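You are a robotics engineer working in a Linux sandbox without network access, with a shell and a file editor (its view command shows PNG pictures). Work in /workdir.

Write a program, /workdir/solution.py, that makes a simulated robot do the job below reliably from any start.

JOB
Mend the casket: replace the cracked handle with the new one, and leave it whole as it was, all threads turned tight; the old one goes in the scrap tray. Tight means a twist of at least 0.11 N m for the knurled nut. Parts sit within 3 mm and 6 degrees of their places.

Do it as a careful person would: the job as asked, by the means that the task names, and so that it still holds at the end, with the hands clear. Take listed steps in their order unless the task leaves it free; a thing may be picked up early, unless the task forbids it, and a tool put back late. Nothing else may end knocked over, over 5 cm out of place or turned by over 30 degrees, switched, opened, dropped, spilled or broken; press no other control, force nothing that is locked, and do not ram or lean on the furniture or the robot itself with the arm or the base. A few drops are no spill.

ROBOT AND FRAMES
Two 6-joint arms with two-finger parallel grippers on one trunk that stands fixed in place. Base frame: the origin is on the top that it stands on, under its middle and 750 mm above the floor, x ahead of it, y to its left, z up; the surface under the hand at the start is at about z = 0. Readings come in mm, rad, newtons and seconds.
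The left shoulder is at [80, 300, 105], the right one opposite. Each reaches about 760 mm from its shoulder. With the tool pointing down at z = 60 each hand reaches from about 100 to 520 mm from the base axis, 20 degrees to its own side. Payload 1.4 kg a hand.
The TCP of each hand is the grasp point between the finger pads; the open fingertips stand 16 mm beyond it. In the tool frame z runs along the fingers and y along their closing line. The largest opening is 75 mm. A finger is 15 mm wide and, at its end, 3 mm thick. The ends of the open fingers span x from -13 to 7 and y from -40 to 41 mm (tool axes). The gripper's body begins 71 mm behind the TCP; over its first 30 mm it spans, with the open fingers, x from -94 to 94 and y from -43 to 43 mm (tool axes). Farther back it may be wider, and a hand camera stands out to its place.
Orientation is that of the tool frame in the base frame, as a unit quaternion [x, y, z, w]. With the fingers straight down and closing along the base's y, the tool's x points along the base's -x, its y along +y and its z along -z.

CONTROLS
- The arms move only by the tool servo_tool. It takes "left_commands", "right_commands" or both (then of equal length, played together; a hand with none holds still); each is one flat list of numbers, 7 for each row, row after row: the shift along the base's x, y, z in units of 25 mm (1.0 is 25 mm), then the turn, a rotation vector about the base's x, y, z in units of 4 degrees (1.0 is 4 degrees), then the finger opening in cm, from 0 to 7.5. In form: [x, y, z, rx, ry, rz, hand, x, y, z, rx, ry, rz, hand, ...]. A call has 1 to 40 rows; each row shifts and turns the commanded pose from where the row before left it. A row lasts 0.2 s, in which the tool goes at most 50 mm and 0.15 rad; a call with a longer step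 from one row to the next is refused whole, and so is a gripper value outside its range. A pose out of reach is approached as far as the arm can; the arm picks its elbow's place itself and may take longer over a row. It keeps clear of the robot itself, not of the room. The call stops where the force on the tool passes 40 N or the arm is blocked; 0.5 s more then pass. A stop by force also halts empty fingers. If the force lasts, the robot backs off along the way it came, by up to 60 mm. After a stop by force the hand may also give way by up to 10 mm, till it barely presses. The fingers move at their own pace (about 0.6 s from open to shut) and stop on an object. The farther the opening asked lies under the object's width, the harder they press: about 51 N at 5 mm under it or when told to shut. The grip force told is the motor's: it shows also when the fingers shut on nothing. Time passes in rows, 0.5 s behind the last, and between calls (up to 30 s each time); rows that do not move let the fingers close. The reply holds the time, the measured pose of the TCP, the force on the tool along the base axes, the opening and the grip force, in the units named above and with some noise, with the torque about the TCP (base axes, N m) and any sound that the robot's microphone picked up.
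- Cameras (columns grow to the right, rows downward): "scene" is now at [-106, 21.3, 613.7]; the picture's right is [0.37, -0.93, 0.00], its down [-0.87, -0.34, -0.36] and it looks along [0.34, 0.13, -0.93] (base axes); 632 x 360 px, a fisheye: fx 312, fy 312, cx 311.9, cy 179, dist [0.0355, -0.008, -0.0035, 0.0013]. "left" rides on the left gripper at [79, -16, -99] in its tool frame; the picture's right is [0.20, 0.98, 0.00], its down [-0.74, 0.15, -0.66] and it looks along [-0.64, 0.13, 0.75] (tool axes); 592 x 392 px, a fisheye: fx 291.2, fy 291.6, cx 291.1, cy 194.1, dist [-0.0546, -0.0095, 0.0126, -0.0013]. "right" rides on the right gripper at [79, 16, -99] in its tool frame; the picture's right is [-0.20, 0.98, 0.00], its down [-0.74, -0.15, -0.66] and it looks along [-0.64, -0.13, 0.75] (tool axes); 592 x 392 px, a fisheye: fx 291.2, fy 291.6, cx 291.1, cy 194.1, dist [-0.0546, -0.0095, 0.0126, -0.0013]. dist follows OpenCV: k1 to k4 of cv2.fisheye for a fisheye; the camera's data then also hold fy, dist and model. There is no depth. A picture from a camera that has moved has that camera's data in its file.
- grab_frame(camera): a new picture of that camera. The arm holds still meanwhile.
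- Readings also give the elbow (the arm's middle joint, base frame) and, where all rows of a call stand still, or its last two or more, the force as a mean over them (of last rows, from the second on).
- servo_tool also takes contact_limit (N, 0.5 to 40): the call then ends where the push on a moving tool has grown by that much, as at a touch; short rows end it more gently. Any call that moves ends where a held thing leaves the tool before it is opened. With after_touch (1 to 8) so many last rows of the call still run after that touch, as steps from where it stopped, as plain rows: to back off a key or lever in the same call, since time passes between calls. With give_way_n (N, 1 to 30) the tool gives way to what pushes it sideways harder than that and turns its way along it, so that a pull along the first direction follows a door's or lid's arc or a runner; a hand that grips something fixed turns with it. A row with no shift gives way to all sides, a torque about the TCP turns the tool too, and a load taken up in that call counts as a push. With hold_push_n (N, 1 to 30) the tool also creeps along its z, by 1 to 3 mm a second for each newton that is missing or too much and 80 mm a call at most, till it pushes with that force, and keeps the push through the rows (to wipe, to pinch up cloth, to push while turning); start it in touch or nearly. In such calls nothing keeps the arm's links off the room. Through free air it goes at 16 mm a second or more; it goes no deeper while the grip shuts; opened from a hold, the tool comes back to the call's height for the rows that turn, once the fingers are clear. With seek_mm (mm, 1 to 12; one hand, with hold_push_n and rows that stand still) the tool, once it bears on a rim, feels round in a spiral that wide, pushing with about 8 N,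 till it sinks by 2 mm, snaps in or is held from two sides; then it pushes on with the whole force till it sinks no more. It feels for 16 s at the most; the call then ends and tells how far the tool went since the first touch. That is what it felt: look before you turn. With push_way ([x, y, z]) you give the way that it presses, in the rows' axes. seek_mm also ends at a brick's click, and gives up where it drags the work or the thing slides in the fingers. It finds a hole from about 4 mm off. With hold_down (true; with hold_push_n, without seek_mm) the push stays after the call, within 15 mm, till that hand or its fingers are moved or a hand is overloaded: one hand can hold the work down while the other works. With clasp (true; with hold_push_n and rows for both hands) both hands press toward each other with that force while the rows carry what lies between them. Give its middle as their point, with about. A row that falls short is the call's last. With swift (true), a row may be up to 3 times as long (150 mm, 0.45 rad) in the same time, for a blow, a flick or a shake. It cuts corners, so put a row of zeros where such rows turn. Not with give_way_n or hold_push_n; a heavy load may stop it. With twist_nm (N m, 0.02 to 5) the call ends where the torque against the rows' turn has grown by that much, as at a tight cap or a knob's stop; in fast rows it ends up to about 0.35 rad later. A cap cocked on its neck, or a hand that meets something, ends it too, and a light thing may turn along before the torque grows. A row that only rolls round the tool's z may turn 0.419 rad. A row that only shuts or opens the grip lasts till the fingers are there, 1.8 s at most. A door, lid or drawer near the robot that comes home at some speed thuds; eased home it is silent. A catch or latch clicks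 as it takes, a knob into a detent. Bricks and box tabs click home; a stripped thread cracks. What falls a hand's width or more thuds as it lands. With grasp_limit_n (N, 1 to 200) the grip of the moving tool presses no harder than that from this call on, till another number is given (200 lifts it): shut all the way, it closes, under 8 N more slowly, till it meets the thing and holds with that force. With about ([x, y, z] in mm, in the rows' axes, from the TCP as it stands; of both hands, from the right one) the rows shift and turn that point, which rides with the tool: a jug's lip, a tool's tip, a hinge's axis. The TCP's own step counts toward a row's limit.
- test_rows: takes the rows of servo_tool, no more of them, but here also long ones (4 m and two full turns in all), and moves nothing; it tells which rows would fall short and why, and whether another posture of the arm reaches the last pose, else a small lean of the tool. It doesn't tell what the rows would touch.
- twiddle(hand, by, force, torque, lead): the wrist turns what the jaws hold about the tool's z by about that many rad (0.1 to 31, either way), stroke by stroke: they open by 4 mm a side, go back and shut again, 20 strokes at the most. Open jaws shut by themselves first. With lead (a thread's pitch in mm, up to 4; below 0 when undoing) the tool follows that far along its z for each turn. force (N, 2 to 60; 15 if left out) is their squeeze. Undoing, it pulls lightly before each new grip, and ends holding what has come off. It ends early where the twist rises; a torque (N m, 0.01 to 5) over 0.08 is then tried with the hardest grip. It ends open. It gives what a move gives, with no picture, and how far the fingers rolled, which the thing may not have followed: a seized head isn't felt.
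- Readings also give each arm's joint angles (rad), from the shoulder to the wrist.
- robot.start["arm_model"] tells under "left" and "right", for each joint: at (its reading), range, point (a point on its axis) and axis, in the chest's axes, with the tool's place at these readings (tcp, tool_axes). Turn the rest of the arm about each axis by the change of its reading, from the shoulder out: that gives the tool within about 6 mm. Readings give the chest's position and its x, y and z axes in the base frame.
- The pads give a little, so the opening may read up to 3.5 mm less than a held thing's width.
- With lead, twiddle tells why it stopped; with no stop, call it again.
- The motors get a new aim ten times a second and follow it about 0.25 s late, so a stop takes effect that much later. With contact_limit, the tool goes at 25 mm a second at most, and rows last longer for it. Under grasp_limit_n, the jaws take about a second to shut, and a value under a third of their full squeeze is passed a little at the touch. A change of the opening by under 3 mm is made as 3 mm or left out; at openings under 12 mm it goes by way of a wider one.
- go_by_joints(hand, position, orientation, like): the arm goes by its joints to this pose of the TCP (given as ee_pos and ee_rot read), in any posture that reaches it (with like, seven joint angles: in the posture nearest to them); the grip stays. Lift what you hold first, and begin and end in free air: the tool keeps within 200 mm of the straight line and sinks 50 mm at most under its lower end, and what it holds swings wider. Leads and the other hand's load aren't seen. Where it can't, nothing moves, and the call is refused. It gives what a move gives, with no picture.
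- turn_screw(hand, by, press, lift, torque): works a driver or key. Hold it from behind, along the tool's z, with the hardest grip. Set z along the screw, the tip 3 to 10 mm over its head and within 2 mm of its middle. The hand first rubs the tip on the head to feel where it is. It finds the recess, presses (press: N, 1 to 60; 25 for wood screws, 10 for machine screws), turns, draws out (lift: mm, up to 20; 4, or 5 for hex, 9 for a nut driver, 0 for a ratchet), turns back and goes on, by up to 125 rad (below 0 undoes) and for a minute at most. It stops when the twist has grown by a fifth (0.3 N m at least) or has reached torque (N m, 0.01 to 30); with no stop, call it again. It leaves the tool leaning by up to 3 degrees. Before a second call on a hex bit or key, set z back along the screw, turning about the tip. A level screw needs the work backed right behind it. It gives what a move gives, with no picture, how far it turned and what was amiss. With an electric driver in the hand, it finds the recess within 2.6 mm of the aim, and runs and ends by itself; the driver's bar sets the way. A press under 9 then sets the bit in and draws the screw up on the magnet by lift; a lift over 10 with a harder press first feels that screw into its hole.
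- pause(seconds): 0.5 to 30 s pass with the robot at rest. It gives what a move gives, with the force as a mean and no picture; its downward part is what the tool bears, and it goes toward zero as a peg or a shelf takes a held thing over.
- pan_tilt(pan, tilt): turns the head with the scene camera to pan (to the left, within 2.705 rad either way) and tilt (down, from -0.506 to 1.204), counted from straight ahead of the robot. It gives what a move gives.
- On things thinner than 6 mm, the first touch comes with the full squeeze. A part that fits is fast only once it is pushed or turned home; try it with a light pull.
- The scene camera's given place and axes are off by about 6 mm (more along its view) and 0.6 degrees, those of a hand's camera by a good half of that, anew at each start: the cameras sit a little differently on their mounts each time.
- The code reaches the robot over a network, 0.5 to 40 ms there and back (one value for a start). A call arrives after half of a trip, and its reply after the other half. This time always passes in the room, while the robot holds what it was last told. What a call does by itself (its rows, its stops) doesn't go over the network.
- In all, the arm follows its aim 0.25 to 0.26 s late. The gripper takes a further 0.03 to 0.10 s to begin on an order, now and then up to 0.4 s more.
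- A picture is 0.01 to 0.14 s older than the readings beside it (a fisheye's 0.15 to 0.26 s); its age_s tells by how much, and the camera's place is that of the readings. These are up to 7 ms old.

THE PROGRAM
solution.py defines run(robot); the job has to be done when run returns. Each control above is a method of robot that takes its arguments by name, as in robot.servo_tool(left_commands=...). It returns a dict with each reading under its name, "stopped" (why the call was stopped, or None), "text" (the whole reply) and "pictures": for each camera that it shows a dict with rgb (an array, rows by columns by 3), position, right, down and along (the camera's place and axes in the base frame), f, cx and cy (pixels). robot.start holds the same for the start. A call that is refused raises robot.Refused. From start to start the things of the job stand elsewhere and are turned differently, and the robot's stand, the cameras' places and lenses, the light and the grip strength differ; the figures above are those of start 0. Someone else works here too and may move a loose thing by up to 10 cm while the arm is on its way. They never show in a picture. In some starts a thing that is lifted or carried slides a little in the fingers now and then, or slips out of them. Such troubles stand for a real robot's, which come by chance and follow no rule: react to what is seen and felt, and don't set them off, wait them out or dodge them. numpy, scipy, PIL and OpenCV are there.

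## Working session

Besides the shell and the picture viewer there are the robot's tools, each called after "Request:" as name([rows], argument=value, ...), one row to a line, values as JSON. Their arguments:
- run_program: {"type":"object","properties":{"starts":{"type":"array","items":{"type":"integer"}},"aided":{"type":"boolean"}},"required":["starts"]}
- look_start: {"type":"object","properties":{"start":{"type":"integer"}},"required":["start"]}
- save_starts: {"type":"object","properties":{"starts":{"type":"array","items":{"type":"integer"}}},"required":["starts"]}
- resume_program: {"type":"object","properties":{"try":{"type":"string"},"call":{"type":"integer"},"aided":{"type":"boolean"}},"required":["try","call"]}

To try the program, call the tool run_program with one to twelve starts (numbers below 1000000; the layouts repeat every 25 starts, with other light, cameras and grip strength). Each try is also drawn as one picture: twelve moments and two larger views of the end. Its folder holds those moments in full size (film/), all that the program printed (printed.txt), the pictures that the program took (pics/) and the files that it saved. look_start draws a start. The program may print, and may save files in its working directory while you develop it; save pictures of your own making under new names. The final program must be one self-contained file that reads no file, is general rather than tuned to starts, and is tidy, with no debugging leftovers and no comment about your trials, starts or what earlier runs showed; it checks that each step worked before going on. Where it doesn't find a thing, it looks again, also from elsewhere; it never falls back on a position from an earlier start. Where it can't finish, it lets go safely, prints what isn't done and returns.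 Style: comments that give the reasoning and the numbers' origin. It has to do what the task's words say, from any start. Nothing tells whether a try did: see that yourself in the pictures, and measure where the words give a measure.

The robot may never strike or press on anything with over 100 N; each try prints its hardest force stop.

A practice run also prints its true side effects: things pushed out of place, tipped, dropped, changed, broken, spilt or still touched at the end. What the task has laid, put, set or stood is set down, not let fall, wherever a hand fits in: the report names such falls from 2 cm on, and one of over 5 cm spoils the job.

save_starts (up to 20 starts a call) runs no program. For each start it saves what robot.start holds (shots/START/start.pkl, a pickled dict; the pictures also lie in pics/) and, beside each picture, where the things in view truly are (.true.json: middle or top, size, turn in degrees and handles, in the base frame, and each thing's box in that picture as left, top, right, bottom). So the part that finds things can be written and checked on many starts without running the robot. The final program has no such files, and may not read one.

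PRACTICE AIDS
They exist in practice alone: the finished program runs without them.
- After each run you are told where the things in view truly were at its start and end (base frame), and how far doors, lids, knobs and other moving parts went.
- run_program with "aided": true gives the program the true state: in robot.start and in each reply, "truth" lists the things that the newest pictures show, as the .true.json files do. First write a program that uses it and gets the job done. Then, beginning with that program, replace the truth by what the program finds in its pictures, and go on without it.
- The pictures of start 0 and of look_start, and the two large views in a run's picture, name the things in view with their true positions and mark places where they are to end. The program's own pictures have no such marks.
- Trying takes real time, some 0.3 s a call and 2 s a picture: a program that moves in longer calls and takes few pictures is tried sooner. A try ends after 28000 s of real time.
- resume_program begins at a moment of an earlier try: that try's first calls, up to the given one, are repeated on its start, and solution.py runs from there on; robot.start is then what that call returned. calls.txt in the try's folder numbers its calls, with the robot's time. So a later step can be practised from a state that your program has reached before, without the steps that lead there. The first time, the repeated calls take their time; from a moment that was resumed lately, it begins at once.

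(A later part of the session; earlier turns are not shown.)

```bash
cd /workdir; cat src/a_*.py; cat src/y_run.txt
```

```text
"""Mends the casket: nuts and collars off, cracked handle into the tray, new handle on, collars and nuts back.

The arms are soft and their readings are some millimetres and degrees off, while the parts fit their studs to within
a millimetre. So the fine work is steered by the hand's camera: the seam round the lid tells where the hand is over
the casket, and the same picture tells how a part lies in the fingers. Every step checks its own result. If that is
wrong, the hand lays down what it holds and the step begins again from a fresh look.

Lengths are in mm and angles in rad. A frame is (x, y, yaw) on the bench; the casket's x runs through its two studs.
"""

import collections
import contextlib
import itertools

import cv2
import numpy as np
from scipy.spatial.transform import Rotation

# The things' shapes, measured in the cameras' pictures. Heights count from the bench.
CASKET = (112.0, 60.0)        # half length and half width
LID = 62.0                    # height of the lid's top
STITCH = (104.0, 52.0, 7.0)   # half sides and corner radius of the seam round the lid
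STUD_X, STUD_TOP = 80.0, 84.0
SHANK = 70.0                  # below its thread a stud is plain, with a ledge that can hold up a part
PITCH = 1.0                   # mm a turn, right-handed
THREAD = 6.0                  # turns from a nut's seat to where it rests loose on the stud's tip
TRAY = (112.5, 40.0, 26.0)    # half length, half width and height
HANDLE = (93.9, 11.9)         # half length and half width
TAB = 5.0                     # thickness of a handle's flat ends
# Middle line of a handle's bow: distance from its middle, height, half width, half thickness.
BOW = np.array([[0, 28, 9, 7], [15, 27, 9, 7], [30, 23.5, 9, 6.5], [40, 19, 9, 6], [48, 13, 9, 5], [61, 3, 9, 2.5]])
BOW_WIDTH = 17.0              # as the fingers read it: 18 when they are upright, 16 when tilted

# How the hands work.
PINCH = 11.0      # things are held this far beyond the TCP, 5 mm short of the fingertips
OPEN = 75.0       # the widest opening, at which the fingers hide least
AJAR = 38.0       # an opening that leaves 6 mm to each side of a nut or a collar
STRAY = 7.0       # how far the fingers may stray from their way when they come down
HOVER = 112.0     # height of the pinch at which the fingertips clear a handle on the lid by 10 mm
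CRUISE = 125.0    # the same for a handle in the fingers, whose ends hang 28 mm lower, and the studs
OUTLOOK = 135.0   # from this height the hand's camera takes in the whole lid, or the tray
HIGH = 170.0      # and from this one a handle that hangs askew in the fingers clears the studs
GRIP = 30         # N on a nut: the pads slip round it at 0.011 N m for each N, so at three times "tight"
TRIES = 4         # goes at a step

UP = np.array([0.0, 0.0, 1.0])
TURN = 2 * np.pi


class Trouble(Exception):
    """Something is not as the step at hand needs it."""


# ---------------------------------------------------------------- geometry

def spin(axis, angle):
    """Rotation matrix about a unit axis."""
    x, y, z = axis
    cross = np.array([[0, -z, y], [z, 0, -x], [-y, x, 0]])
    return np.eye(3) + np.sin(angle) * cross + (1 - np.cos(angle)) * cross @ cross


def rotvec(matrix):
    """The rotation vector of a rotation matrix."""
    return Rotation.from_matrix(matrix).as_rotvec()


def turned(vector):
    """The rotation matrix of a rotation vector."""
    return Rotation.from_rotvec(vector).as_matrix()


def wrap(angle):
    """The same direction, within half a turn of zero."""
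    return (angle + np.pi) % TURN - np.pi


def align(angle):
    """The least turn that lines up two things whose ends are alike and whose yaws differ by angle."""
    return wrap(2 * angle) / 2


def heading(axes):
    """The yaw of a thing with these axes."""
    return np.arctan2(axes[1, 0], axes[0, 0])


def tool_axes(yaw, lean=0.0, tilt=0.0):
    """Fingers down and the camera facing along yaw; the tips lean that way and tilt to the left of it."""
    return spin(UP, yaw) @ spin((0, 1, 0), -lean) @ spin((1, 0, 0), tilt) @ np.diag([-1.0, 1.0, -1.0])


def tool_angles(axes, near):
    """The inverse of tool_axes, with the yaw that is nearest to a given one."""
    yaw, pitch, tilt = Rotation.from_matrix(axes @ np.diag([-1.0, 1.0, -1.0])).as_euler("ZYX")
    return near + wrap(yaw - near), -pitch, tilt


def place(frame, points):
    """Points of a thing that lies at a frame, in the base frame."""
    return np.asarray(points, float) @ spin(UP, frame[2]).T + [frame[0], frame[1], 0]


def local(frame, points):
    """The inverse of place."""
    return (np.asarray(points, float) - [frame[0], frame[1], 0]) @ spin(UP, frame[2])


def box_distance(xy, a, b, r=0.0):
    """Signed distance from the rounded rectangle with half sides a and b."""
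    d = np.abs(xy[..., :2]) - [a - r, b - r]
    return np.linalg.norm(np.maximum(d, 0), axis=-1) + np.minimum(d.max(-1), 0) - r


def circle(radius, z, count, x=0.0):
    """Points and tangents of a level circle, anticlockwise."""
    angle = (np.arange(count) + 0.5) * TURN / count
    c, s = np.cos(angle), np.sin(angle)
    return np.c_[x + radius * c, radius * s, 0 * c + z], np.c_[-s, c, 0 * c]


def polyline(corners, z, step):
    """Points and tangents along level straight edges, keeping half a step off the corners."""
    points, tangents = [], []
    corners = np.c_[corners, np.full(len(corners), z)]
    for a, b in zip(corners, corners[1:]):
        count = max(round(np.linalg.norm(b - a) / step), 1)
        points += [a + (b - a) * (k + 0.5) / count for k in range(count)]
        tangents += [(b - a) / np.linalg.norm(b - a)] * count
    return np.array(points), np.array(tangents)


def rectangle(a, b, z, step):
    """Points and tangents round a level rectangle with half sides a and b, anticlockwise."""
    return polyline([(a, -b), (a, b), (-a, b), (-a, -b), (a, -b)], z, step)


def silhouette(points, tangents, eye):
    """The outline of a prism with this top: where the eye sees a wall from outside, it runs along the wall's foot."""
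    facing = ((eye - points) * np.cross(tangents, UP)).sum(1) > 0
    return np.c_[points[:, :2], np.where(facing, 0, points[:, 2])], tangents


def join(*outlines):
    """Several outlines as one."""
    return tuple(np.vstack(each) for each in zip(*outlines))


def bow(x):
    """Height, half width and half thickness of a handle's bow at x from its middle."""
    return [np.interp(np.abs(x), BOW[:, 0], column) for column in BOW[:, 1:].T]


# ---------------------------------------------------------------- pictures

class View:
    """One fisheye picture, with the pose that its camera is believed to have."""

    def __init__(self, picture):
        self.rgb = picture["rgb"].astype(np.float32)
        self.focal = np.array([picture["f"], picture["fy"]])
        self.centre = np.array([picture["cx"], picture["cy"]])
        self.dist = np.array(picture["dist"])
        self.pos = np.array(picture["position"], float)
        axes = np.array([picture["right"], picture["down"], picture["along"]]).T
        self.axes = Rotation.from_matrix(axes).as_matrix()
        # Hue as log(red / green) and log(green / blue): free of shade, and of the colour cast once the
        # grey bench is taken as neutral.
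        logs = np.log(cv2.GaussianBlur(self.rgb, (0, 0), 0.7) + 6)
        hue = logs[..., :2] - logs[..., 1:]
        grey = (np.abs(hue).max(2) < 0.17) & (self.rgb[..., 1] > 70)
        self.red, self.yellow = np.moveaxis(hue - (np.median(hue[grey], 0) if grey.any() else 0), 2, 0)
        self.light = logs[..., 1] - (np.median(logs[..., 1][grey]) if grey.any() else 4.8)
        # 1 where the picture shows the room: the lens ends 1.12 rad off its axis.
        radius = np.linalg.norm(np.indices(self.light.shape)[::-1].transpose(1, 2, 0) - self.centre, axis=2)
        self.clear = (radius < 1.12 * self.stretch(1.12) * self.focal[0]).astype(np.float32)

    def share(self, thing):
        """How surely each pixel has a thing's colour, 0 to 1. The ramps end short of its own (red, yellow) hue."""
        def ramp(value, low, high):
            return np.clip((value - low) / (high - low), 0, 1).astype(np.float32)

        red, yellow = self.red, self.yellow
        if thing == "casket":       # green: -0.15 to -0.29, 0.13
            return ramp(yellow - red, 0.1, 0.22) * ramp(red, -0.02, -0.08)
        if thing == "new handle":   # tan: 0.40, 0.55
            return ramp(np.minimum(red / 0.4, yellow / 0.55), 0.15, 0.85)
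        if thing == "tray":         # red: 0.8, 0.1
            return ramp(red - yellow, 0.1, 0.6)
        if thing == "nut":          # brass: 0.2, over 0.6
            return ramp(yellow - np.abs(red), 0.2, 0.45) * ramp(red, -0.08, 0.02)
        if thing == "bench":        # grey, lit or in shade
            return ramp(np.hypot(red, yellow), 0.14, 0.08) * ramp(np.abs(self.light + 0.1), 0.5, 0.35)
        # the cracked handle, brown: 0.19, 0.18 and half as bright as the bench
        return ramp(np.minimum(red, yellow), 0.04, 0.12) * ramp(red, 0.5, 0.35) * ramp(self.light, -0.15, -0.4)

    def evidence(self, thing):
        """How far each pixel speaks for a thing; what is hidden speaks neither for it nor against it."""
        return (self.share(thing) - 0.35) * self.clear

    def stretch(self, angle):
        """The factor by which OpenCV's fisheye model stretches an angle off the axis."""
        return np.polyval([*self.dist[::-1], 1.0], angle * angle)

    def pixels(self, points):
        """Where points of the base frame appear in the picture."""
        p = (np.asarray(points, float) - self.pos) @ self.axes
        radius = np.hypot(p[..., 0], p[..., 1]) + 1e-9
        angle = np.minimum(np.arctan2(radius, p[..., 2]), 1.4)   # the lens formula folds over farther out
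        return p[..., :2] * (angle * self.stretch(angle) / radius)[..., None] * self.focal + self.centre

    def rays(self, pixels):
        """Unit rays in the camera's own axes."""
        m = (np.asarray(pixels, float) - self.centre) / self.focal
        radius = np.hypot(m[..., 0], m[..., 1]) + 1e-9
        angle = radius
        for _ in range(8):
            angle = radius / self.stretch(angle)
        return np.concatenate([m * (np.sin(angle) / radius)[..., None], np.cos(angle)[..., None]], -1)

    def hit(self, rays, z):
        """Where the rays meet the level plane at height z (far away if they don't)."""
        d = rays @ self.axes.T
        return self.pos + d * ((z - self.pos[2]) / np.minimum(d[..., 2], -1e-3))[..., None]


def sample(image, pixels):
    """Interpolated values of an image at an array of pixels; zero outside it."""
    shape = pixels.shape[:-1]
    flat = pixels.reshape(-1, 2).astype(np.float32)
    grid = np.resize(flat, (len(flat) // 256 + 1, 256, 2))   # remap takes no side longer than 32767
    values = cv2.remap(image, grid[..., 0], grid[..., 1], cv2.INTER_LINEAR)
    return values.reshape(-1, *image.shape[2:])[:len(flat)].reshape(shape + image.shape[2:])


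def peak(profiles, offsets):
    """Offset and height of each row's highest value, refined by a parabola."""
    rows = np.arange(len(profiles))
    i = np.clip(profiles.argmax(1), 1, len(offsets) - 2)
    a, b, c = (profiles[rows, i + k] for k in (-1, 0, 1))
    shift = np.clip(0.5 * (a - c) / np.minimum(a - 2 * b + c, -1e-6), -1, 1)
    return offsets[i] + shift * (offsets[1] - offsets[0]), b


def robust_fit(residuals, mean, cov, start, scale, rounds=3):
    """Gauss-Newton with Cauchy weights and a Gaussian prior; gives the estimate and its covariance."""
    info = np.linalg.inv(cov)
    steps = 1e-3 * np.sqrt(np.diag(cov))
    x = np.array(start, float)
    for _ in range(rounds):
        r = residuals(x)
        jac = np.array([(residuals(x + h * e) - r) / h for h, e in zip(steps, np.eye(len(x)))]).T
        weight = 1 / (scale ** 2 + r ** 2)
        total = jac.T @ (weight[:, None] * jac) + info
        x -= np.linalg.solve(total, jac.T @ (weight * r) + info @ (x - mean))
    return x, np.linalg.inv(total)


def search(view, image, inside, outside, centre, span, yaws, cell=3.0):
    """Tries a shape at every place within span of centre; gives the best frame and its score.

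    The score is the image's mean at the inside points less that at the outside ones.
    """
    points = np.vstack([inside, outside])
    weights = np.r_[np.full(len(inside), 1 / len(inside)), np.full(len(outside), -1 / max(len(outside), 1))]
    rim = int(np.linalg.norm(points[:, :2], axis=1).max() / cell) + 1
    nx, ny = (2 * (np.ones(2) * span // cell) + 1).astype(int)
    grid = np.mgrid[-rim:nx + rim, -rim:ny + rim].transpose(1, 2, 0) - [nx // 2, ny // 2]
    grid = grid * cell + centre[:2]
    maps = {z: sample(image, view.pixels(np.dstack([grid, np.full(grid.shape[:2], z)]))) for z in set(points[:, 2])}
    best = (None, -1.0)
    for yaw in yaws:
        score = np.zeros((nx, ny), np.float32)
        cells = np.round(place((0, 0, yaw), points)[:, :2] / cell).astype(int) + rim
        for (i, j), z, weight in zip(cells, points[:, 2], weights):
            score += np.float32(weight) * maps[z][i:i + nx, j:j + ny]
        i, j = np.unravel_index(score.argmax(), score.shape)
        if score[i, j] > best[1]:
            best = (np.r_[grid[i + rim, j + rim], yaw], float(score[i, j]))
    return best


def fit_outline(view, image, outline, start, spread, reaches, floor):
    """Moves outline(x) -> (points, tangents) onto the image's edges; x is expected within spread of start.

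    The image is to fall outward across the outline (a colour image: to change), by more than floor for each
    pixel; each round looks one of the reaches (pixels) to both sides. Gives x and, for each point, whether such an
    edge lies on it and whether the point is in sight at all.
    """
    x = np.array(start, float)
    for reach in reaches:
        points, tangents = outline(x)
        edge = view.pixels(points)
        along = view.pixels(points + 0.01 * tangents) - edge
        normal = along[:, ::-1] * [-1, 1] / (np.linalg.norm(along, axis=1)[:, None] + 1e-12)
        offsets = np.arange(-reach, reach + 0.1, 0.5)
        slopes = np.gradient(sample(image, edge[:, None] + offsets[:, None] * normal[:, None]), 0.5, axis=1)
        shift, slope = peak(-slopes if image.ndim == 2 else np.linalg.norm(slopes, axis=2), offsets)
        shown = sample(view.clear, edge) > 0.99
        good = (sample(view.clear, edge + (shift + 1)[:, None] * normal) > 0.99) & shown
        good &= (slope > floor) & (np.abs(shift) < reach - 0.25)
        seen = edge + shift[:, None] * normal

        def residuals(x):
            return ((seen - view.pixels(outline(x)[0])) * normal).sum(1) * good

        x, _ = robust_fit(residuals, np.array(start, float), np.diag(spread) ** 2, x, reach / 8)
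    return x, good & (np.abs(residuals(x)) < 0.8), shown




def run(robot):
    """Does the job, or as much of it as can be done, and leaves the hands empty and clear."""
    job = Job(robot)
    steps = job.steps()
    while steps and job.attempt(*steps[0][1:]):
        steps.pop(0)
    try:
        job.clear_hands()
    except (Trouble, robot.Refused) as trouble:
        print(f"Trouble in clearing the hands: {trouble}")
    print("Not done: " + ", ".join(step[0] for step in steps) if steps else "The casket is mended.")
```

```bash
cd /workdir; cat src/b_arm.py
```

```text
# ---------------------------------------------------------------- the arms

class Arm:
    """One arm, steered joint by joint through the poses that servo_tool takes.

    A joint rests anywhere within a friction band round its aim, so the aim is put ahead of the wanted
    angle by that band. The true angles are the read ones plus offsets that the pictures tell.
    A pose is (x, y, z, yaw, lean, tilt): the pinch point, and the angles of tool_axes.
    """

    JOINTS = [0, 1, 3, 4, 5, 6]                       # the third of the seven listed joints is a dummy
    BAND = np.array([6, 18, 17, 12, 12, 16]) * 1e-3   # how far each joint typically lags behind a slow aim
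    DITHER = np.array([35, -30, 26, -22, 19, -16, 13, -10, 0]) * 1e-3   # from well over the band down to nothing

    def __init__(self, robot, side):
        self.robot, self.side = robot, side
        start = robot.start
        model = start["arm_model"][side]
        chest, axes = np.array(start["chest position"]), np.array(start["chest axes"]).T
        self.zero = np.array(model["at"])[self.JOINTS]
        self.low, self.high = np.array(model["range"])[self.JOINTS].T
        self.points = np.array(model["point"])[self.JOINTS] @ axes.T + chest
        self.hinges = np.array(model["axis"])[self.JOINTS] @ axes.T
        self.hinges /= np.linalg.norm(self.hinges, axis=1)[:, None]
        self.zero_pos = axes @ model["tcp"] + chest
        self.zero_axes = Rotation.from_matrix(axes @ np.array(model["tool_axes"]).T).as_matrix()
        self.offsets = np.zeros(6)
        self.band = np.array([-self.BAND, self.BAND])   # going down and up; they change with the posture
        self.drift = np.array([0.004, 0.004, 0.003])    # rad: where the shaken wrist comes to rest beside its aim
        self.eye = None                                 # the camera's place and axes in the tool frame
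        self.tracker = Tracker(self)
        self.read(start)
        self.aim = self.q.copy()
        self.opening = OPEN

    def forward(self, q, ahead=0.0):
        """The point that far ahead of the TCP, the tool's axes and the Jacobian at these joint angles."""
        turn, shift = np.eye(3), np.zeros(3)
        hinges, points = [], []
        for hinge, point, angle in zip(self.hinges, self.points, q - self.zero):
            hinges.append(turn @ hinge)
            points.append(turn @ point + shift)
            step = spin(hinge, angle)
            shift = shift + turn @ (point - step @ point)
            turn = turn @ step
        axes = turn @ self.zero_axes
        pos = turn @ self.zero_pos + shift + ahead * axes[:, 2]
        hinges = np.array(hinges)
        return pos, axes, np.vstack([np.cross(hinges, pos - points).T, hinges.T])

    def bearing(self, point):
        """The direction in which a point lies from the arm's foot."""
        return np.arctan2(point[1] - self.points[0, 1], point[0] - self.points[0, 0])

    def angles(self, pose, near=None):
        """The joint readings at which the tool truly has this pose, or None."""
        if near is None:
            bearing = self.bearing(pose)
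            near = np.r_[-bearing, self.zero[1:5], pose[3] - bearing]
        q, axes = near + self.offsets, tool_axes(*pose[3:])
        scale = np.array([1, 1, 1, 200, 200, 200])   # a turn counts like a shift at 200 mm
        for _ in range(20):
            p, a, jac = self.forward(q, PINCH)
            error = np.r_[pose[:3] - p, rotvec(axes @ a.T)] * scale
            if np.linalg.norm(error) < 0.02:
                return q - self.offsets
            jac = jac * scale[:, None]
            step = np.linalg.solve(jac.T @ jac + 4 * np.eye(6), jac.T @ error)
            q += step * min(1, 0.5 / np.abs(step).max())
        return None

    def room(self, pose):
        """How far the nearest joint is from its end in this pose (rad); below zero if out of reach."""
        q = self.angles(np.array(pose, float))
        return -1.0 if q is None else min((q - self.low).min(), (self.high - q).min())

    def read(self, reply):
        """Takes in a reply. The angles come rounded to 0.1 degrees, so the finer TCP reading refines them."""
        self.reply = reply
        q = np.array(reply[self.side + "_joint angles"])[self.JOINTS]
        pos, axes, jac = self.forward(q)
        turn = Rotation.from_quat(reply[self.side + "_ee_rot"]).as_matrix() @ axes.T
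        weight = np.r_[[1 / 0.1] * 3, [1 / 6e-4] * 9]
        error = np.r_[reply[self.side + "_ee_pos"] - pos, rotvec(turn), np.zeros(6)]
        system = np.vstack([jac, np.eye(6)])
        self.q = q + np.linalg.lstsq(system * weight[:, None], error * weight, rcond=None)[0]
        self.width = reply[self.side + "_gripper_width"]
        self.force = np.array(reply[self.side + "_ft_force"])
        self.moment = np.array(reply[self.side + "_moment"])

    def frame(self):
        """Where the pinch point truly is and how the tool is turned, as far as is known."""
        return self.forward(self.q + self.offsets, PINCH)[:2]

    def pose(self):
        """The same as a pose."""
        point, axes = self.frame()
        return np.r_[point, tool_angles(axes, self.bearing(point))]

    def rows(self, aims):
        """The rows that lead the robot from the present aim through these, in its units of 25 mm, 4 degrees and cm."""
        pos, axes, _ = self.forward(self.aim)
        rows = []
        for aim in aims:
            p, a, _ = self.forward(aim)
            rows += [*(p - pos) / 25, *np.degrees(rotvec(a @ axes.T)) / 4, self.opening / 10]
            pos, axes = p, a
        return {self.side + "_commands": [float(v) for v in rows]}

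    def send(self, aims, opening=None, **options):
        """Plays joint aims as rows. The first row after a lag may be long, hence swift."""
        self.opening = self.opening if opening is None else opening
        aims = np.clip(aims, self.low + 0.03, self.high - 0.03)   # nearer to its end, a joint upsets the others
        for k in range(0, len(aims), 40):
            reply = self.robot.servo_tool(**self.rows(aims[k:k + 40]), swift=True, **options)
            self.read(reply)
            self.aim = aims[:k + 40][-1]
            if reply["stopped"] or "out of reach" in reply["text"]:
                self.anchor()
                raise Trouble(f"the {self.side} arm was stopped: {reply['stopped'] or 'out of reach'}")

    def anchor(self):
        """Gives the robot the present pose outright, which moves the joints by 2 mrad at the most.

        Rows are relative and nothing tells where the robot's aim lies: after a stop it is unknown, and
        otherwise it strays by up to 1 mrad a call.
        """
        self.aim = self.q.copy()
        pos, axes, _ = self.forward(self.aim)
        with contextlib.suppress(self.robot.Refused):   # even then the readings lead each move to its goal
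            self.read(self.robot.go_by_joints(hand=self.side, position=pos.tolist(),
                                              orientation=Rotation.from_matrix(axes).as_quat().tolist(),
                                              like=self.reply[self.side + "_joint angles"]))

    def clear(self, above, pose):
        """Whether the robot lets the arm come down to a pose, and its aim lead it, without meeting itself."""
        q = self.angles(pose)
        down, up = self.band + [[-0.015], [0.015]]
        aims = [q + [0, up[1], elbow[2], wrist[3], 0, 0] for elbow in (down, up) for wrist in (down, up)]
        return "short" not in self.robot.test_rows(**self.rows([self.angles(above), *aims]))["text"]

    def path(self, start, end, step, turn):
        """Joint angles along the straight way between two poses, at most step and turn apart, eased in and out."""
        size = max(np.linalg.norm(end[:3] - start[:3]) / step, np.linalg.norm(end[3:] - start[3:]) / turn)
        count = int(np.ceil(size + min(size, 1)))
        speed = np.minimum(np.minimum(np.arange(1, count + 1), np.arange(count, 0, -1)), 2.0)
        path, q = [], None
        for t in np.cumsum(speed) / speed.sum():
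            q = self.angles(start + t * (end - start), q)
            if q is None:
                raise Trouble(f"the {self.side} arm has no way to {np.round(end[:3])}")
            path.append(np.clip(q, self.low + 0.03, self.high - 0.03))
        return path

    def lead(self, path):
        """The aims that drag the joints along a path of angles."""
        aims, at, lead = [], self.q.copy(), np.clip(self.aim - self.q, *self.band)
        for q in path:
            moves = np.abs(q - at) > 1.2e-3
            lead = np.where(moves, np.where(q < at, *self.band), lead)
            at = np.where(moves, q, at)
            aims.append(at + lead)
        # The wrist follows 0.1 s (half a row) later than the big joints, so it is sent that much earlier,
        # but not in the row before it starts: there the fingers may still have to open or shut.
        aims, steps = np.array(aims), np.diff([self.q, *path, path[-1]], axis=0)
        aims[:, 3:] += 0.48 * steps[1:, 3:] * steps[:-1].any(1)[:, None]
        return aims

    def follow(self, path, opening=None):
        """Goes along a path in free air, and learns from how the joints end how wide their bands are here."""
        way = path[-1] - [self.q, *path][max(len(path) - 3, 0)]
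        way[5] = 0   # the roll is still creeping when a call ends
        self.send(self.lead(path), opening)
        for band, sign in zip(self.band, (-1, 1)):
            lag = sign * np.clip(sign * (self.aim - self.q), 0.003, 0.04)
            band += 0.5 * (lag - band) * (sign * way > 0.012)

    def move(self, *poses, opening=None, step=36.0, turn=0.11):
        """Goes through the poses on straight ways; the steps stay a quarter under the robot's limits for a row."""
        path, start = [], self.pose()
        for pose in np.array(poses, float):
            path += self.path(start, pose, step, turn)
            start = pose
        if path:
            self.follow(path, opening)

    def grip(self, opening, force=200):
        """Opens or shuts the fingers where they are; the jolt would set off a joint that is still being pushed."""
        self.send([self.slack()] * 2, opening, grasp_limit_n=force)

    def settle(self, pose, within=2.5, height=1.2, tries=3):
        """Edges all joints on until the tool is within a degree and so many mm of the pose.

        The shoulder alone then mends the height.
        """
        for _ in range(tries):
            p, a, jac = self.forward(self.q + self.offsets, PINCH)
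            error, turn = pose[:3] - p, rotvec(tool_axes(*pose[3:]) @ a.T)
            if np.linalg.norm(turn) < 0.016 and np.linalg.norm(error[:2]) < within:
                break
            step = np.linalg.solve(jac, np.r_[error, turn])
            step /= max(1, np.abs(step).max() / 0.05)
            lead, band = self.aim - self.q, np.where(step < 0, *self.band)
            ahead = band * np.clip(lead / band, 0.9, 2.0)   # a joint that has stuck is pushed harder
            self.send([self.q + np.where(np.abs(step) > 1.5e-3, step + ahead, np.clip(lead, *0.7 * self.band))] * 2)
        for _ in range(3):
            high = self.frame()[0][2] - pose[2]
            if abs(high) > height:
                self.sink(high)

    def slack(self):
        """The aims at which no joint is about to move."""
        return self.q + self.band.mean(0)

    def nudge(self, point, shift, turn, free):
        """Shifts a point that rides with the tool sideways, and turns it about the vertical, by the wrist alone.

        Pushed slowly, a joint sticks and then jumps by up to 3 mm at the fingertips. Shaken ever more gently
        it comes to rest within 0.3 mm of the aim, but for a steady drift that is learnt while the tool is free.
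        """
        pinch, start = self.frame()
        rider, goal, drift = start.T @ (point - pinch), point + shift, self.drift
        self.anchor()
        big = self.slack()[:3]
        for k in range(4):
            pinch, axes, jac = self.forward(self.q + self.offsets, PINCH)
            error = np.r_[(goal - pinch - axes @ rider)[:2], STUD_X * (turn - rotvec(axes @ start.T)[2])]
            note("nudge", k, error, "drift", drift * 1e3)  #D
            if k and np.linalg.norm(error) < 0.35:
                break
            moves = jac[:3, 3:] + np.cross(jac[3:, 3:].T, axes @ rider).T
            wrist = self.q[3:] + np.linalg.solve(np.vstack([moves[:2], STUD_X * jac[5, 3:]]), error)
            self.send([np.r_[big, wrist - drift + swing] for swing in self.DITHER])
            drift = np.clip(drift + 0.7 * (self.q[3:] - wrist), -0.03, 0.03)
        if free:
            self.drift = drift

    def descent(self, point):
        """How a point that rides with the tool moves for each radian that the shoulder lowers the arm."""
        pinch, _, jac = self.forward(self.q + self.offsets, PINCH)
        return jac[:3, 1] + np.cross(jac[3:, 1], point - pinch)

    def sink(self, depth, point=None):
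        """Lowers the pinch point or another (below 0: lifts it) by the shoulder alone; gives how far it went.

        The shoulder is about level with the lid, so this way is nearly vertical, while the other joints stay
        held by their friction. At 80 N m a radian, whatever is met gets a push of 4 to 7 N.
        """
        pinch, axes = self.frame()
        point = pinch if point is None else point
        rider, lever = axes.T @ (point - pinch), -self.descent(point)[2]
        sign, band = np.sign(depth), abs(self.band[int(depth > 0), 1])
        most = max(2 * band, 0.02) + 0.01 if depth > 0 else 0.06   # at rest it may stick twice as hard
        aims = np.tile(self.slack(), (int(abs(depth) / 2) + 2, 1))
        aims[:, 1] = self.q[1] + sign * band + np.linspace(0, depth / lever, len(aims))
        for _ in range(6):
            self.send(aims)
            pinch, axes = self.frame()
            went, lag = (point - pinch - axes @ rider)[2], sign * (self.aim[1] - self.q[1])
            note("sink", round(depth, 1), round(went, 1), "lag", round(lag * 1e3), "band", round(band * 1e3))  #D
            if sign * (depth - went) < 0.8 or lag > most - 0.002:
                break
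            aims = aims[-1:]
            aims[0, 1] = self.q[1] + sign * min(lag + 0.006, most)
        return went

    def look(self):
        """A picture from the hand's camera, placed by the joint angles. The wrist needs a moment to come to rest."""
        self.read(self.robot.pause(seconds=0.5))
        view = View(self.robot.grab_frame(camera=self.side)["pictures"][self.side])
        self.mount(view, self.offsets)
        self.mask(view)
        return view

    def mount(self, view, offsets):
        """Puts a view's camera where it would be with these joint offsets."""
        pos, axes, _ = self.forward(self.q + offsets)
        view.pos, view.axes = pos + axes @ self.eye[0], axes @ self.eye[1]

    def fingers(self, opening):
        """Points all over each finger, from the pinch point in the tool's axes."""
        corners = FINGER + [0, opening / 2, -PINCH]
        cloud = corners[:, None, None] + np.linspace(0, 1, 6)[:, None] * (corners - corners[:, None])[:, :, None]
        return [cloud.reshape(-1, 3) * [1, sign, 1] for sign in (-1, 1)]

    def mask(self, view):
        """Marks what the fingers and, from row 300 on, the palm hide."""
        point, axes = self.frame()
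        for finger in self.fingers(self.width):
            hull = cv2.convexHull(view.pixels(finger @ axes.T + point).round().astype(np.int32))
            cv2.fillConvexPoly(view.clear, hull, 0)
        view.clear[300:] = 0
        view.clear = cv2.erode(view.clear, np.ones((5, 5)))
```

```bash
cd /workdir; cat src/c_vis.py
```

```text
# ---------------------------------------------------------------- the hand's camera and the fingers

# Corners of a finger's outline in the tool frame (x, distance out from the pad, z), triangulated from
# pictures at several openings, and the edges between them: (from, to, which finger, samples).
FINGER = np.array([[-52.99, 2.45, -38.0], [-6.61, -0.41, 13.59], [5.53, 0.49, 16.41], [6.16, 3.01, 13.5],
                   [6.36, 7.5, -12.37], [6.35, 22.92, -49.31], [6.6, 25.97, -61.4], [-45.0, 24.33, -62.7],
                   [4.26, 25.04, -68.0]])
FINGER_EDGES = [(0, 1, -1, 20), (1, 2, -1, 2), (2, 3, -1, 1), (3, 4, -1, 8), (4, 5, -1, 14), (5, 6, -1, 2),
                (6, 7, -1, 8), (8, 5, 1, 6), (5, 4, 1, 12), (4, 3, 1, 8), (3, 2, 1, 1), (2, 1, 1, 3), (1, 0, 1, 14)]


def find_eye(view, side, reply):
    """The camera's place and axes in the tool frame, from the outline of the open fingers; None if unsure."""
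    mirror = 1 if side == "left" else -1
    tool = Rotation.from_quat(reply[side + "_ee_rot"]).as_matrix()
    view.pos, view.axes = tool.T @ (view.pos - reply[side + "_ee_pos"]), tool.T @ view.axes
    half = [0, reply[side + "_gripper_width"] / 2, 0]
    points, tangents = [], []
    for a, b, finger, count in FINGER_EDGES:
        flip = [1, finger * mirror, 1]
        for t in np.arange(1, count + 1) / (count + 1):
            points.append((FINGER[a] + t * (FINGER[b] - FINGER[a]) + half) * flip)
            tangents.append((FINGER[b] - FINGER[a]) * flip * mirror)
    points, tangents = np.array(points), np.array(tangents)
    dark = -cv2.GaussianBlur(view.rgb.mean(2), (0, 0), 0.7)

    def outline(x):
        """The fingers as the camera would see them if it were shifted by x[:3] and turned by x[3:]."""
        return (points - x[:3] - view.pos) @ turned(x[3:]) + view.pos, tangents

    # The mount is off by up to about 10 mm: first try a grid of shifts for dark fingers on a lighter ground.
    # Where the ground is dark too no edge shows, so a good half of the outline has to do.
    along = view.pixels(points + 0.01 * tangents) - view.pixels(points)
    normal = along[:, ::-1] * [-1, 1] / np.linalg.norm(along, axis=1)[:, None]
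    shifts = np.mgrid[-12:13:1.5, -8:9:1.0, -12:13:1.5].reshape(3, -1).T
    edge = view.pixels(points - shifts[:, None])
    contrast = np.clip(sample(dark, edge - 2 * normal) - sample(dark, edge + 2 * normal), -15, 15).sum(1)
    x, on, _ = fit_outline(view, dark, outline, np.r_[shifts[contrast.argmax()], 0, 0, 0],
                           [3.5, 2.5, 3.5, 0.004, 0.004, 0.004], (5, 3, 2.5), 6)
    return (view.pos + x[:3], turned(x[3:]) @ view.axes) if on.mean() > 0.55 else None


# ---------------------------------------------------------------- the lid's stitches

def stitches(view):
    """Pixels on thin cream lines, their normals, and whether there is green to both sides."""
    smooth = cv2.GaussianBlur(np.log(view.rgb @ np.float32([0.7, 0.3, 0]) + 20), (0, 0), 1.0)
    gy, gx = np.gradient(smooth)
    xx, yy = cv2.Sobel(smooth, -1, 2, 0, ksize=1), cv2.Sobel(smooth, -1, 0, 2, ksize=1)
    xy = np.gradient(gx, axis=0)
    curve = (xx + yy) / 2 - np.hypot((xx - yy) / 2, xy)
    angle = 0.5 * np.arctan2(2 * xy, xx - yy) + np.pi / 2
    normal = np.dstack([np.cos(angle), np.sin(angle)])
    shift = normal * (-(gx * normal[..., 0] + gy * normal[..., 1]) / np.minimum(curve, -1e-6))[..., None]
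    # A crest curves down sharply across the line, and its top lies within the pixel.
    crest = (curve < -0.025) & (np.abs(shift).max(2) < 0.55)
    pixels, normal = np.argwhere(crest)[:, ::-1] + shift[crest], normal[crest]
    colours = cv2.GaussianBlur(view.rgb, (0, 0), 0.7)
    sides = pixels + np.array([-3.2, 3.2])[:, None, None] * normal
    # Thread adds much red, less green and little blue; the gleam on the lid's edge adds all three alike.
    r, g, b = (sample(colours, pixels) - sample(colours, sides).mean(0)).T
    cream = (r > 8) & (g > 0.35 * r) & (b < 0.78 * r)
    green = sample(view.share("casket"), sides).min(0) > 0.3
    return pixels[cream], normal[cream], green[cream]


class Tracker:
    """Kalman filter for the casket's frame (x, y, yaw) and an arm's joint offsets, fed by the lid's seam."""

    def __init__(self, arm):
        self.arm, self.last = arm, None
        self.state = np.zeros(9)
        # The hand is off by "2 to 6 degrees", and most of that lies in the wrist.
        self.cov = np.diag([1, 1, 1, 0.012, 0.02, 0.025, 0.05, 0.04, 0.04]) ** 2

    @property
    def casket(self):
        """The casket's frame."""
        return self.state[:3]

    def guess(self, casket):
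        """Forgets where the casket was, in favour of a rough new place."""
        self.state[:3] = casket
        self.cov[:3], self.cov[:, :3] = 0, 0
        self.cov[:3, :3] = np.diag([22, 22, 0.1]) ** 2

    def update(self, view):
        """Takes in a picture; False if it doesn't show the lid about where it should be."""
        arm, seam = self.arm, stitches(view)
        # Sag changes the offsets a little with posture for good, and play by some 2.5 mrad for the moment.
        sag = 0 if self.last is None else 3e-4 + 0.002 * np.linalg.norm(arm.q - self.last)
        for pushed in (0.3, 3, 25):   # mm: the casket is light and creeps, or may have been moved
            cov = self.cov + np.diag([pushed, pushed, pushed / 150] + [sag] * 6) ** 2
            prior = cov + np.diag([0] * 3 + [0.0025] * 6) ** 2
            x, post, fits = self.fit(view, seam, self.state, prior)
            if fits:
                gain = cov @ np.linalg.inv(prior)
                self.state = self.state + gain @ (x - self.state)
                self.cov = cov + gain @ (post - prior) @ gain.T
                self.last, arm.offsets = arm.q, x[3:]
                break
        arm.mount(view, arm.offsets)
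        return fits

    def fit(self, view, seam, mean, prior):
        """The casket's frame and the arm's offsets that lay the stitches on the seam, and whether they do."""
        arm, (pixels, normal, green) = self.arm, seam
        rays = view.rays(pixels[:, None] + [[0, 0], [1, 0], [0, 1]])

        def on_lid(x, rays):
            """Where the rays meet the lid, in the casket's frame, if x is the state."""
            arm.mount(view, x[3:])
            return local(x, view.hit(rays, LID))

        x = mean.copy()
        if np.trace(prior[:2, :2]) > 100:   # a coarse search first, so that the fit starts on the right lines
            arm.mount(view, x[3:])
            image = np.zeros(view.light.shape, np.float32)
            image[tuple(np.clip(pixels[green].round().astype(int), 0, np.array(image.shape[::-1]) - 1).T[::-1])] = 1
            image = cv2.GaussianBlur(cv2.dilate(image, np.ones((7, 7))), (0, 0), 2)
            x[:3], _ = search(view, image, rectangle(*STITCH[:2], LID, 6)[0], np.zeros((0, 3)), x, 44,
                              x[2] + np.arange(-0.15, 0.16, 0.03), 2.0)
        for gate, scale in ((14, 4), (8, 2), (4, 1), (2, 0.5), (1.2, 0.5)):   # pixels
            d = box_distance(on_lid(x, rays), *STITCH)
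            slope = d[:, 1:] - d[:, :1]
            size = np.linalg.norm(slope, axis=1) + 1e-9   # mm for each pixel
            keep = (np.abs(d[:, 0]) < gate * size) & (np.abs((slope * normal).sum(1)) > 0.8 * size) & (size < 3)
            keep &= green | (gate < 5)
            x, post = robust_fit(lambda x: box_distance(on_lid(x, rays[keep, 0]), *STITCH) / size[keep],
                                 mean, prior, x, scale)
        # The seam in sight is 300 to 800 pixels long. A right fit leaves few stitches over, and its surprise, a
        # chi square of nine unknowns, passes 30 less than once in a thousand times.
        strays = green & (np.abs(d[:, 0]) > 2 * size) & (d[:, 0] < 4)
        surprise = (x - mean) @ np.linalg.solve(prior, x - mean)
        self.quality = keep.sum(), strays.sum(), surprise, np.sqrt(prior[0, 0])  #D
        return x, post, keep.sum() > 200 and strays.sum() < 0.2 * keep.sum() and surprise < 30


# ---------------------------------------------------------------- the handles, the tray and the casket from afar

FITS = 0.6   # share of an outline that has to be found: a wrong pose meets one flank or one end at the most


def handle_marks(attitude):
    """Points well inside a handle that is pitched and rolled so, and points 8 to 10 mm outside it as seen from above.

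    They count from the handle's origin; a stack of attitudes gives stacks of points.
    """
    def beside(x, z, offsets):
        line = np.c_[x, 0 * x, z + 0 * x] @ np.swapaxes(attitude, -1, -2)
        return np.concatenate([line + [0, y, 0] for y in offsets], -2)

    x, beyond = np.r_[-90.0:91:7.5, -90, 90], np.array([-108, -101, 101, 108])
    outside = beside(x, bow(x)[0], (-21, 21)), beside(beyond, 6, (-6, -2, 2, 6))
    return beside(x, bow(x)[0], (-4, 4)), np.concatenate(outside, -2)


def spot(view, thing, centre, span, level=0.0):
    """Looks for a thing within span of centre; gives its frame, good to some 10 mm, or None.

    Points well inside its outline are to have its colour, and points 8 to 10 mm outside are not. In full view that
    would score 1; less is asked, since parts on the casket and in the tray, shade and the fingers all take some off.
    """
    if thing == "casket":
        need = 0.45
        inside = np.vstack([rectangle(*STITCH[:2], LID, 20)[0], rectangle(70, 30, LID, 25)[0]])
        outside = np.vstack([rectangle(122, 70, z, 25)[0] for z in (0, LID)])
    elif thing == "tray":
        need = 0.35
        inside = np.vstack([rectangle(106, 34, TRAY[2], 15)[0], rectangle(80, 10, TRAY[2], 25)[0]])
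        outside = np.vstack([rectangle(120, 48, z, 20)[0] for z in (0, TRAY[2])])
    else:
        need = 0.5   # its heights are rounded, as the search takes the longer the more there are
        inside, outside = (np.c_[p[:, :2], np.round(p[:, 2] / 6) * 6 + level] for p in handle_marks(np.eye(3)))
    yaws = np.radians(np.arange(0, 180, 4))
    frame, score = search(view, view.evidence(thing), inside, outside, np.array(centre, float), span, yaws)
    spot.score = score  #D
    return frame if score > need else None


def fit_fallen(views, thing, centre, span):
    """The origin and axes of a handle that lies any way within span of centre, and their score as in spot.

    The pictures are to be from different sides. Poses are drawn at random, and then ever closer round the best.
    """
    random, images = np.random.default_rng(0), [view.evidence(thing) for view in views]

    def seen(images, points):
        return np.mean([sample(image, view.pixels(points)) for view, image in zip(views, images)], 0)

    # Its crown is one of the points that stand out in its colour in all pictures.
    points = np.r_[centre[:2], 55] + random.uniform(-1, 1, (8 * span ** 2, 3)) * [span, span, 50]
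    points = points[np.argsort(-seen([image - cv2.blur(image, (61, 61)) for image in images], points))[:1000]]
    poses = np.c_[np.repeat(points, 24, 0), random.normal(size=(24000, 3)) * [np.pi, 0.25, 1.5]]   # yaw, pitch, roll
    for narrowing in np.geomspace(1, 0.04, 16):
        yaws = Rotation.from_rotvec(np.outer(poses[:, 3], UP)).as_matrix()
        attitudes = Rotation.from_euler("YX", poses[:, 4:]).as_matrix()
        axes = yaws @ attitudes
        origins = poses[:, :3] - BOW[0, 1] * axes[..., 2]
        inside, outside = (marks @ yaws.transpose(0, 2, 1) + origins[:, None] for marks in handle_marks(attitudes))
        scores = seen(images, inside).mean(1) - seen(images, outside).mean(1) - (inside[..., 2].min(1) < -8)
        best = np.argsort(-scores)[:100]
        poses = np.repeat(poses[best], 20, 0) + narrowing * random.normal(size=(2000, 6)) * [9, 9, 9, 0.1, 0.12, 0.7]
    return origins[best[0]], axes[best[0]], scores[best[0]]


def handle_outline(view, origin, axes):
    """What the camera sees of a handle's edges: round its ends, the holes and the bow's flanks."""
    eye = (view.pos - origin) @ axes
    a, b = HANDLE
    points, tangents = polyline([(63, -b), (a, -b), (a, b), (63, b)], TAB, 2.5)   # the bow leaves the flat ends at 63
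    points, tangents = silhouette(*join((points, tangents), (points * [-1, -1, 1], tangents * [-1, -1, 1])), eye)
    for hole, round_it in (circle(3.9, TAB, 16, x) for x in (-STUD_X, STUD_X)):
        points, tangents = join((points, tangents), (hole, -round_it))
    x = np.arange(-36.0, 37, 4)
    z, width, depth = bow(x)
    middle = np.c_[x, 0 * x, z]
    along = np.gradient(middle, axis=0)
    across = np.cross(along, middle - eye)
    oval = np.c_[depth, width, depth]
    flank = across * oval ** 2 / np.linalg.norm(across * oval, axis=1)[:, None]
    points, tangents = join((points, tangents), (middle + flank, -along), (middle - flank, along))
    return points @ axes.T + origin, tangents @ axes.T


def fit_handle(view, origin, axes, spread, reaches, pivot=np.zeros(3)):
    """The new handle's pose near (origin, axes), and the share of its visible outline that was found.

    The spread is that of its shifts, and of its turns about the pivot.
    """
    def pose(x):
        """The handle shifted by x[:3] and turned by x[3:], in its own axes."""
        return origin + axes @ (x[:3] + pivot - turned(x[3:]) @ pivot), axes @ turned(x[3:])

    def outline(x):
        return handle_outline(view, *pose(x))

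    # Red less blue is about 120 on the tan leather and near 0 on the bench and the lid alike. It doesn't tell
    # leather from a brass stud in the hole, so the last pixels are settled by all colours.
    colours = cv2.GaussianBlur(view.rgb, (0, 0), 0.6)
    x, _, _ = fit_outline(view, colours[..., 0] - colours[..., 2], outline, np.zeros(6), spread, reaches, 5)
    x, on, shown = fit_outline(view, colours, outline, x, spread, (2.5, 2), 7)
    return *pose(x), on.sum() / max(shown.sum(), 70)   # half of the outline counts as due, however much is hidden


def fit_tray(view, frame):
    """The tray's frame near a first guess, and the shares of its sides and of its better end that were found."""
    rim, along = silhouette(*rectangle(*TRAY, 4), local(frame, view.pos))
    side, end = np.abs(rim[:, 0]) < TRAY[0] - 8, np.abs(rim[:, 1]) < TRAY[1] - 8   # clear of the round corners

    def outline(x):
        return place(x, rim) + x[3] * UP, along @ spin(UP, x[2]).T

    x, on, shown = fit_outline(view, view.share("tray"), outline, np.r_[frame, 0], [8, 8, 0.05, 1], (20, 10, 5, 3), 0.05)
    ends = [on[each].sum() / max(shown[each].sum(), 10) for each in (end & (rim[:, 0] < 0), end & (rim[:, 0] > 0))]
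    return x[:3], on[side].sum() / max(shown[side].sum(), 40), max(ends)


def measure(view, thing, centre, level):
    """The frame and level of the tray or the new handle that lies within 130 mm of centre at about that level, or None."""
    frame = spot(view, thing, centre, 130, level)
    if frame is None:
        return None
    # On the lid, a handle may well be propped up by a stud.
    spread = [5, 5, 8, 0.05, 0.1, 0.05] if level else [5, 5, 2.5, 0.01, 0.01, 0.05]
    fits = []
    for shift in (0, -12, 12, -24, 24):   # the search is least sure lengthwise
        start = np.r_[place(frame, [shift, 0, 0])[:2], frame[2]]
        if thing == "tray":
            found, *shares = fit_tray(view, start)
            fits.append((min(shares), *found, 0.0))
        else:
            origin, axes, share = fit_handle(view, np.r_[start[:2], level], spin(UP, start[2]), spread, (12, 6, 3))
            fits.append((share, *origin[:2], heading(axes), origin[2]))
    share, *found = max(fits)
    note("measure", thing, level, round(spot.score, 2), round(share, 2), np.array(found))  #D
    return np.array(found) if share > FITS else None


# ---------------------------------------------------------------- the nuts and collars

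def find_discs(view, disc, guess, span, need):
    """Looks for nuts or for collars that lie level at the height of guess, within span of it.

    Their tops mirror whatever is above, so brass or not is all that is asked of their colour: they are even rings
    that end in an edge outward and inward. A flawless ring would score 1, a real one in free view scores about 0.6,
    and between the fingers about 0.4. Gives the middles of their undersides, the best first.
    """
    cell, rim = 0.5, 30   # the picture is laid flat on a grid of half a mm, with 15 mm to spare all round
    half = int(span / cell)
    grid = np.mgrid[-half - rim:half + rim + 1, -half - rim:half + rim + 1, :1][..., 0].transpose(1, 2, 0) * cell
    pixels = view.pixels(grid + guess + disc.height * UP)
    colours = cv2.GaussianBlur(np.log(sample(view.rgb, pixels) + 20), (0, 0), 0.6)
    clear, brass = sample(view.clear, pixels), sample(view.share("nut"), pixels)

    def at(image, radius, angle):
        """For every middle on the grid, the image's value at this point of a ring round it."""
        i, j = (rim + round(radius * f(angle) / cell) for f in (np.cos, np.sin))
        return image[i:i + 2 * half + 1, j:j + 2 * half + 1]

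    def differ(a, b):
        """How unlike two colours are, 0 to 1; a third brighter or darker is a clear edge."""
        return np.tanh(np.linalg.norm(a - b, axis=2) / 0.3)

    score, angles = 0, (np.arange(32) + 0.5) * np.pi / 16
    for radius, outward in ((disc.face, 0.75), (disc.bore, -0.75)):
        for angle in angles:
            beyond, edge, within = (at(colours, radius + k * outward, angle) for k in (1, -1, -3))
            score += at(clear, radius + outward, angle) * (differ(beyond, edge) - differ(edge, within)) / 64
    suits = (np.mean([at(brass, 8, angle) for angle in angles], 0) > 0.28) == (disc.kind == "nut")
    tops = suits & (score > need) & (score == cv2.dilate(score, np.ones((41, 41))))
    find_discs.score = np.sort(score[tops])[::-1][:5] if tops.any() else score.max()  #D
    steps, places = np.arange(-1, 2) * cell, []
    for i, j in sorted(np.argwhere(tops[1:-1, 1:-1]) + 1, key=lambda ij: -score[tuple(ij)]):
        fine = peak(np.array([score[i - 1:i + 2, j], score[i, j - 1:j + 2]]), steps)[0]
        places.append(guess + np.r_[(np.array([i, j]) - half) * cell + fine, 0])
    return places
```

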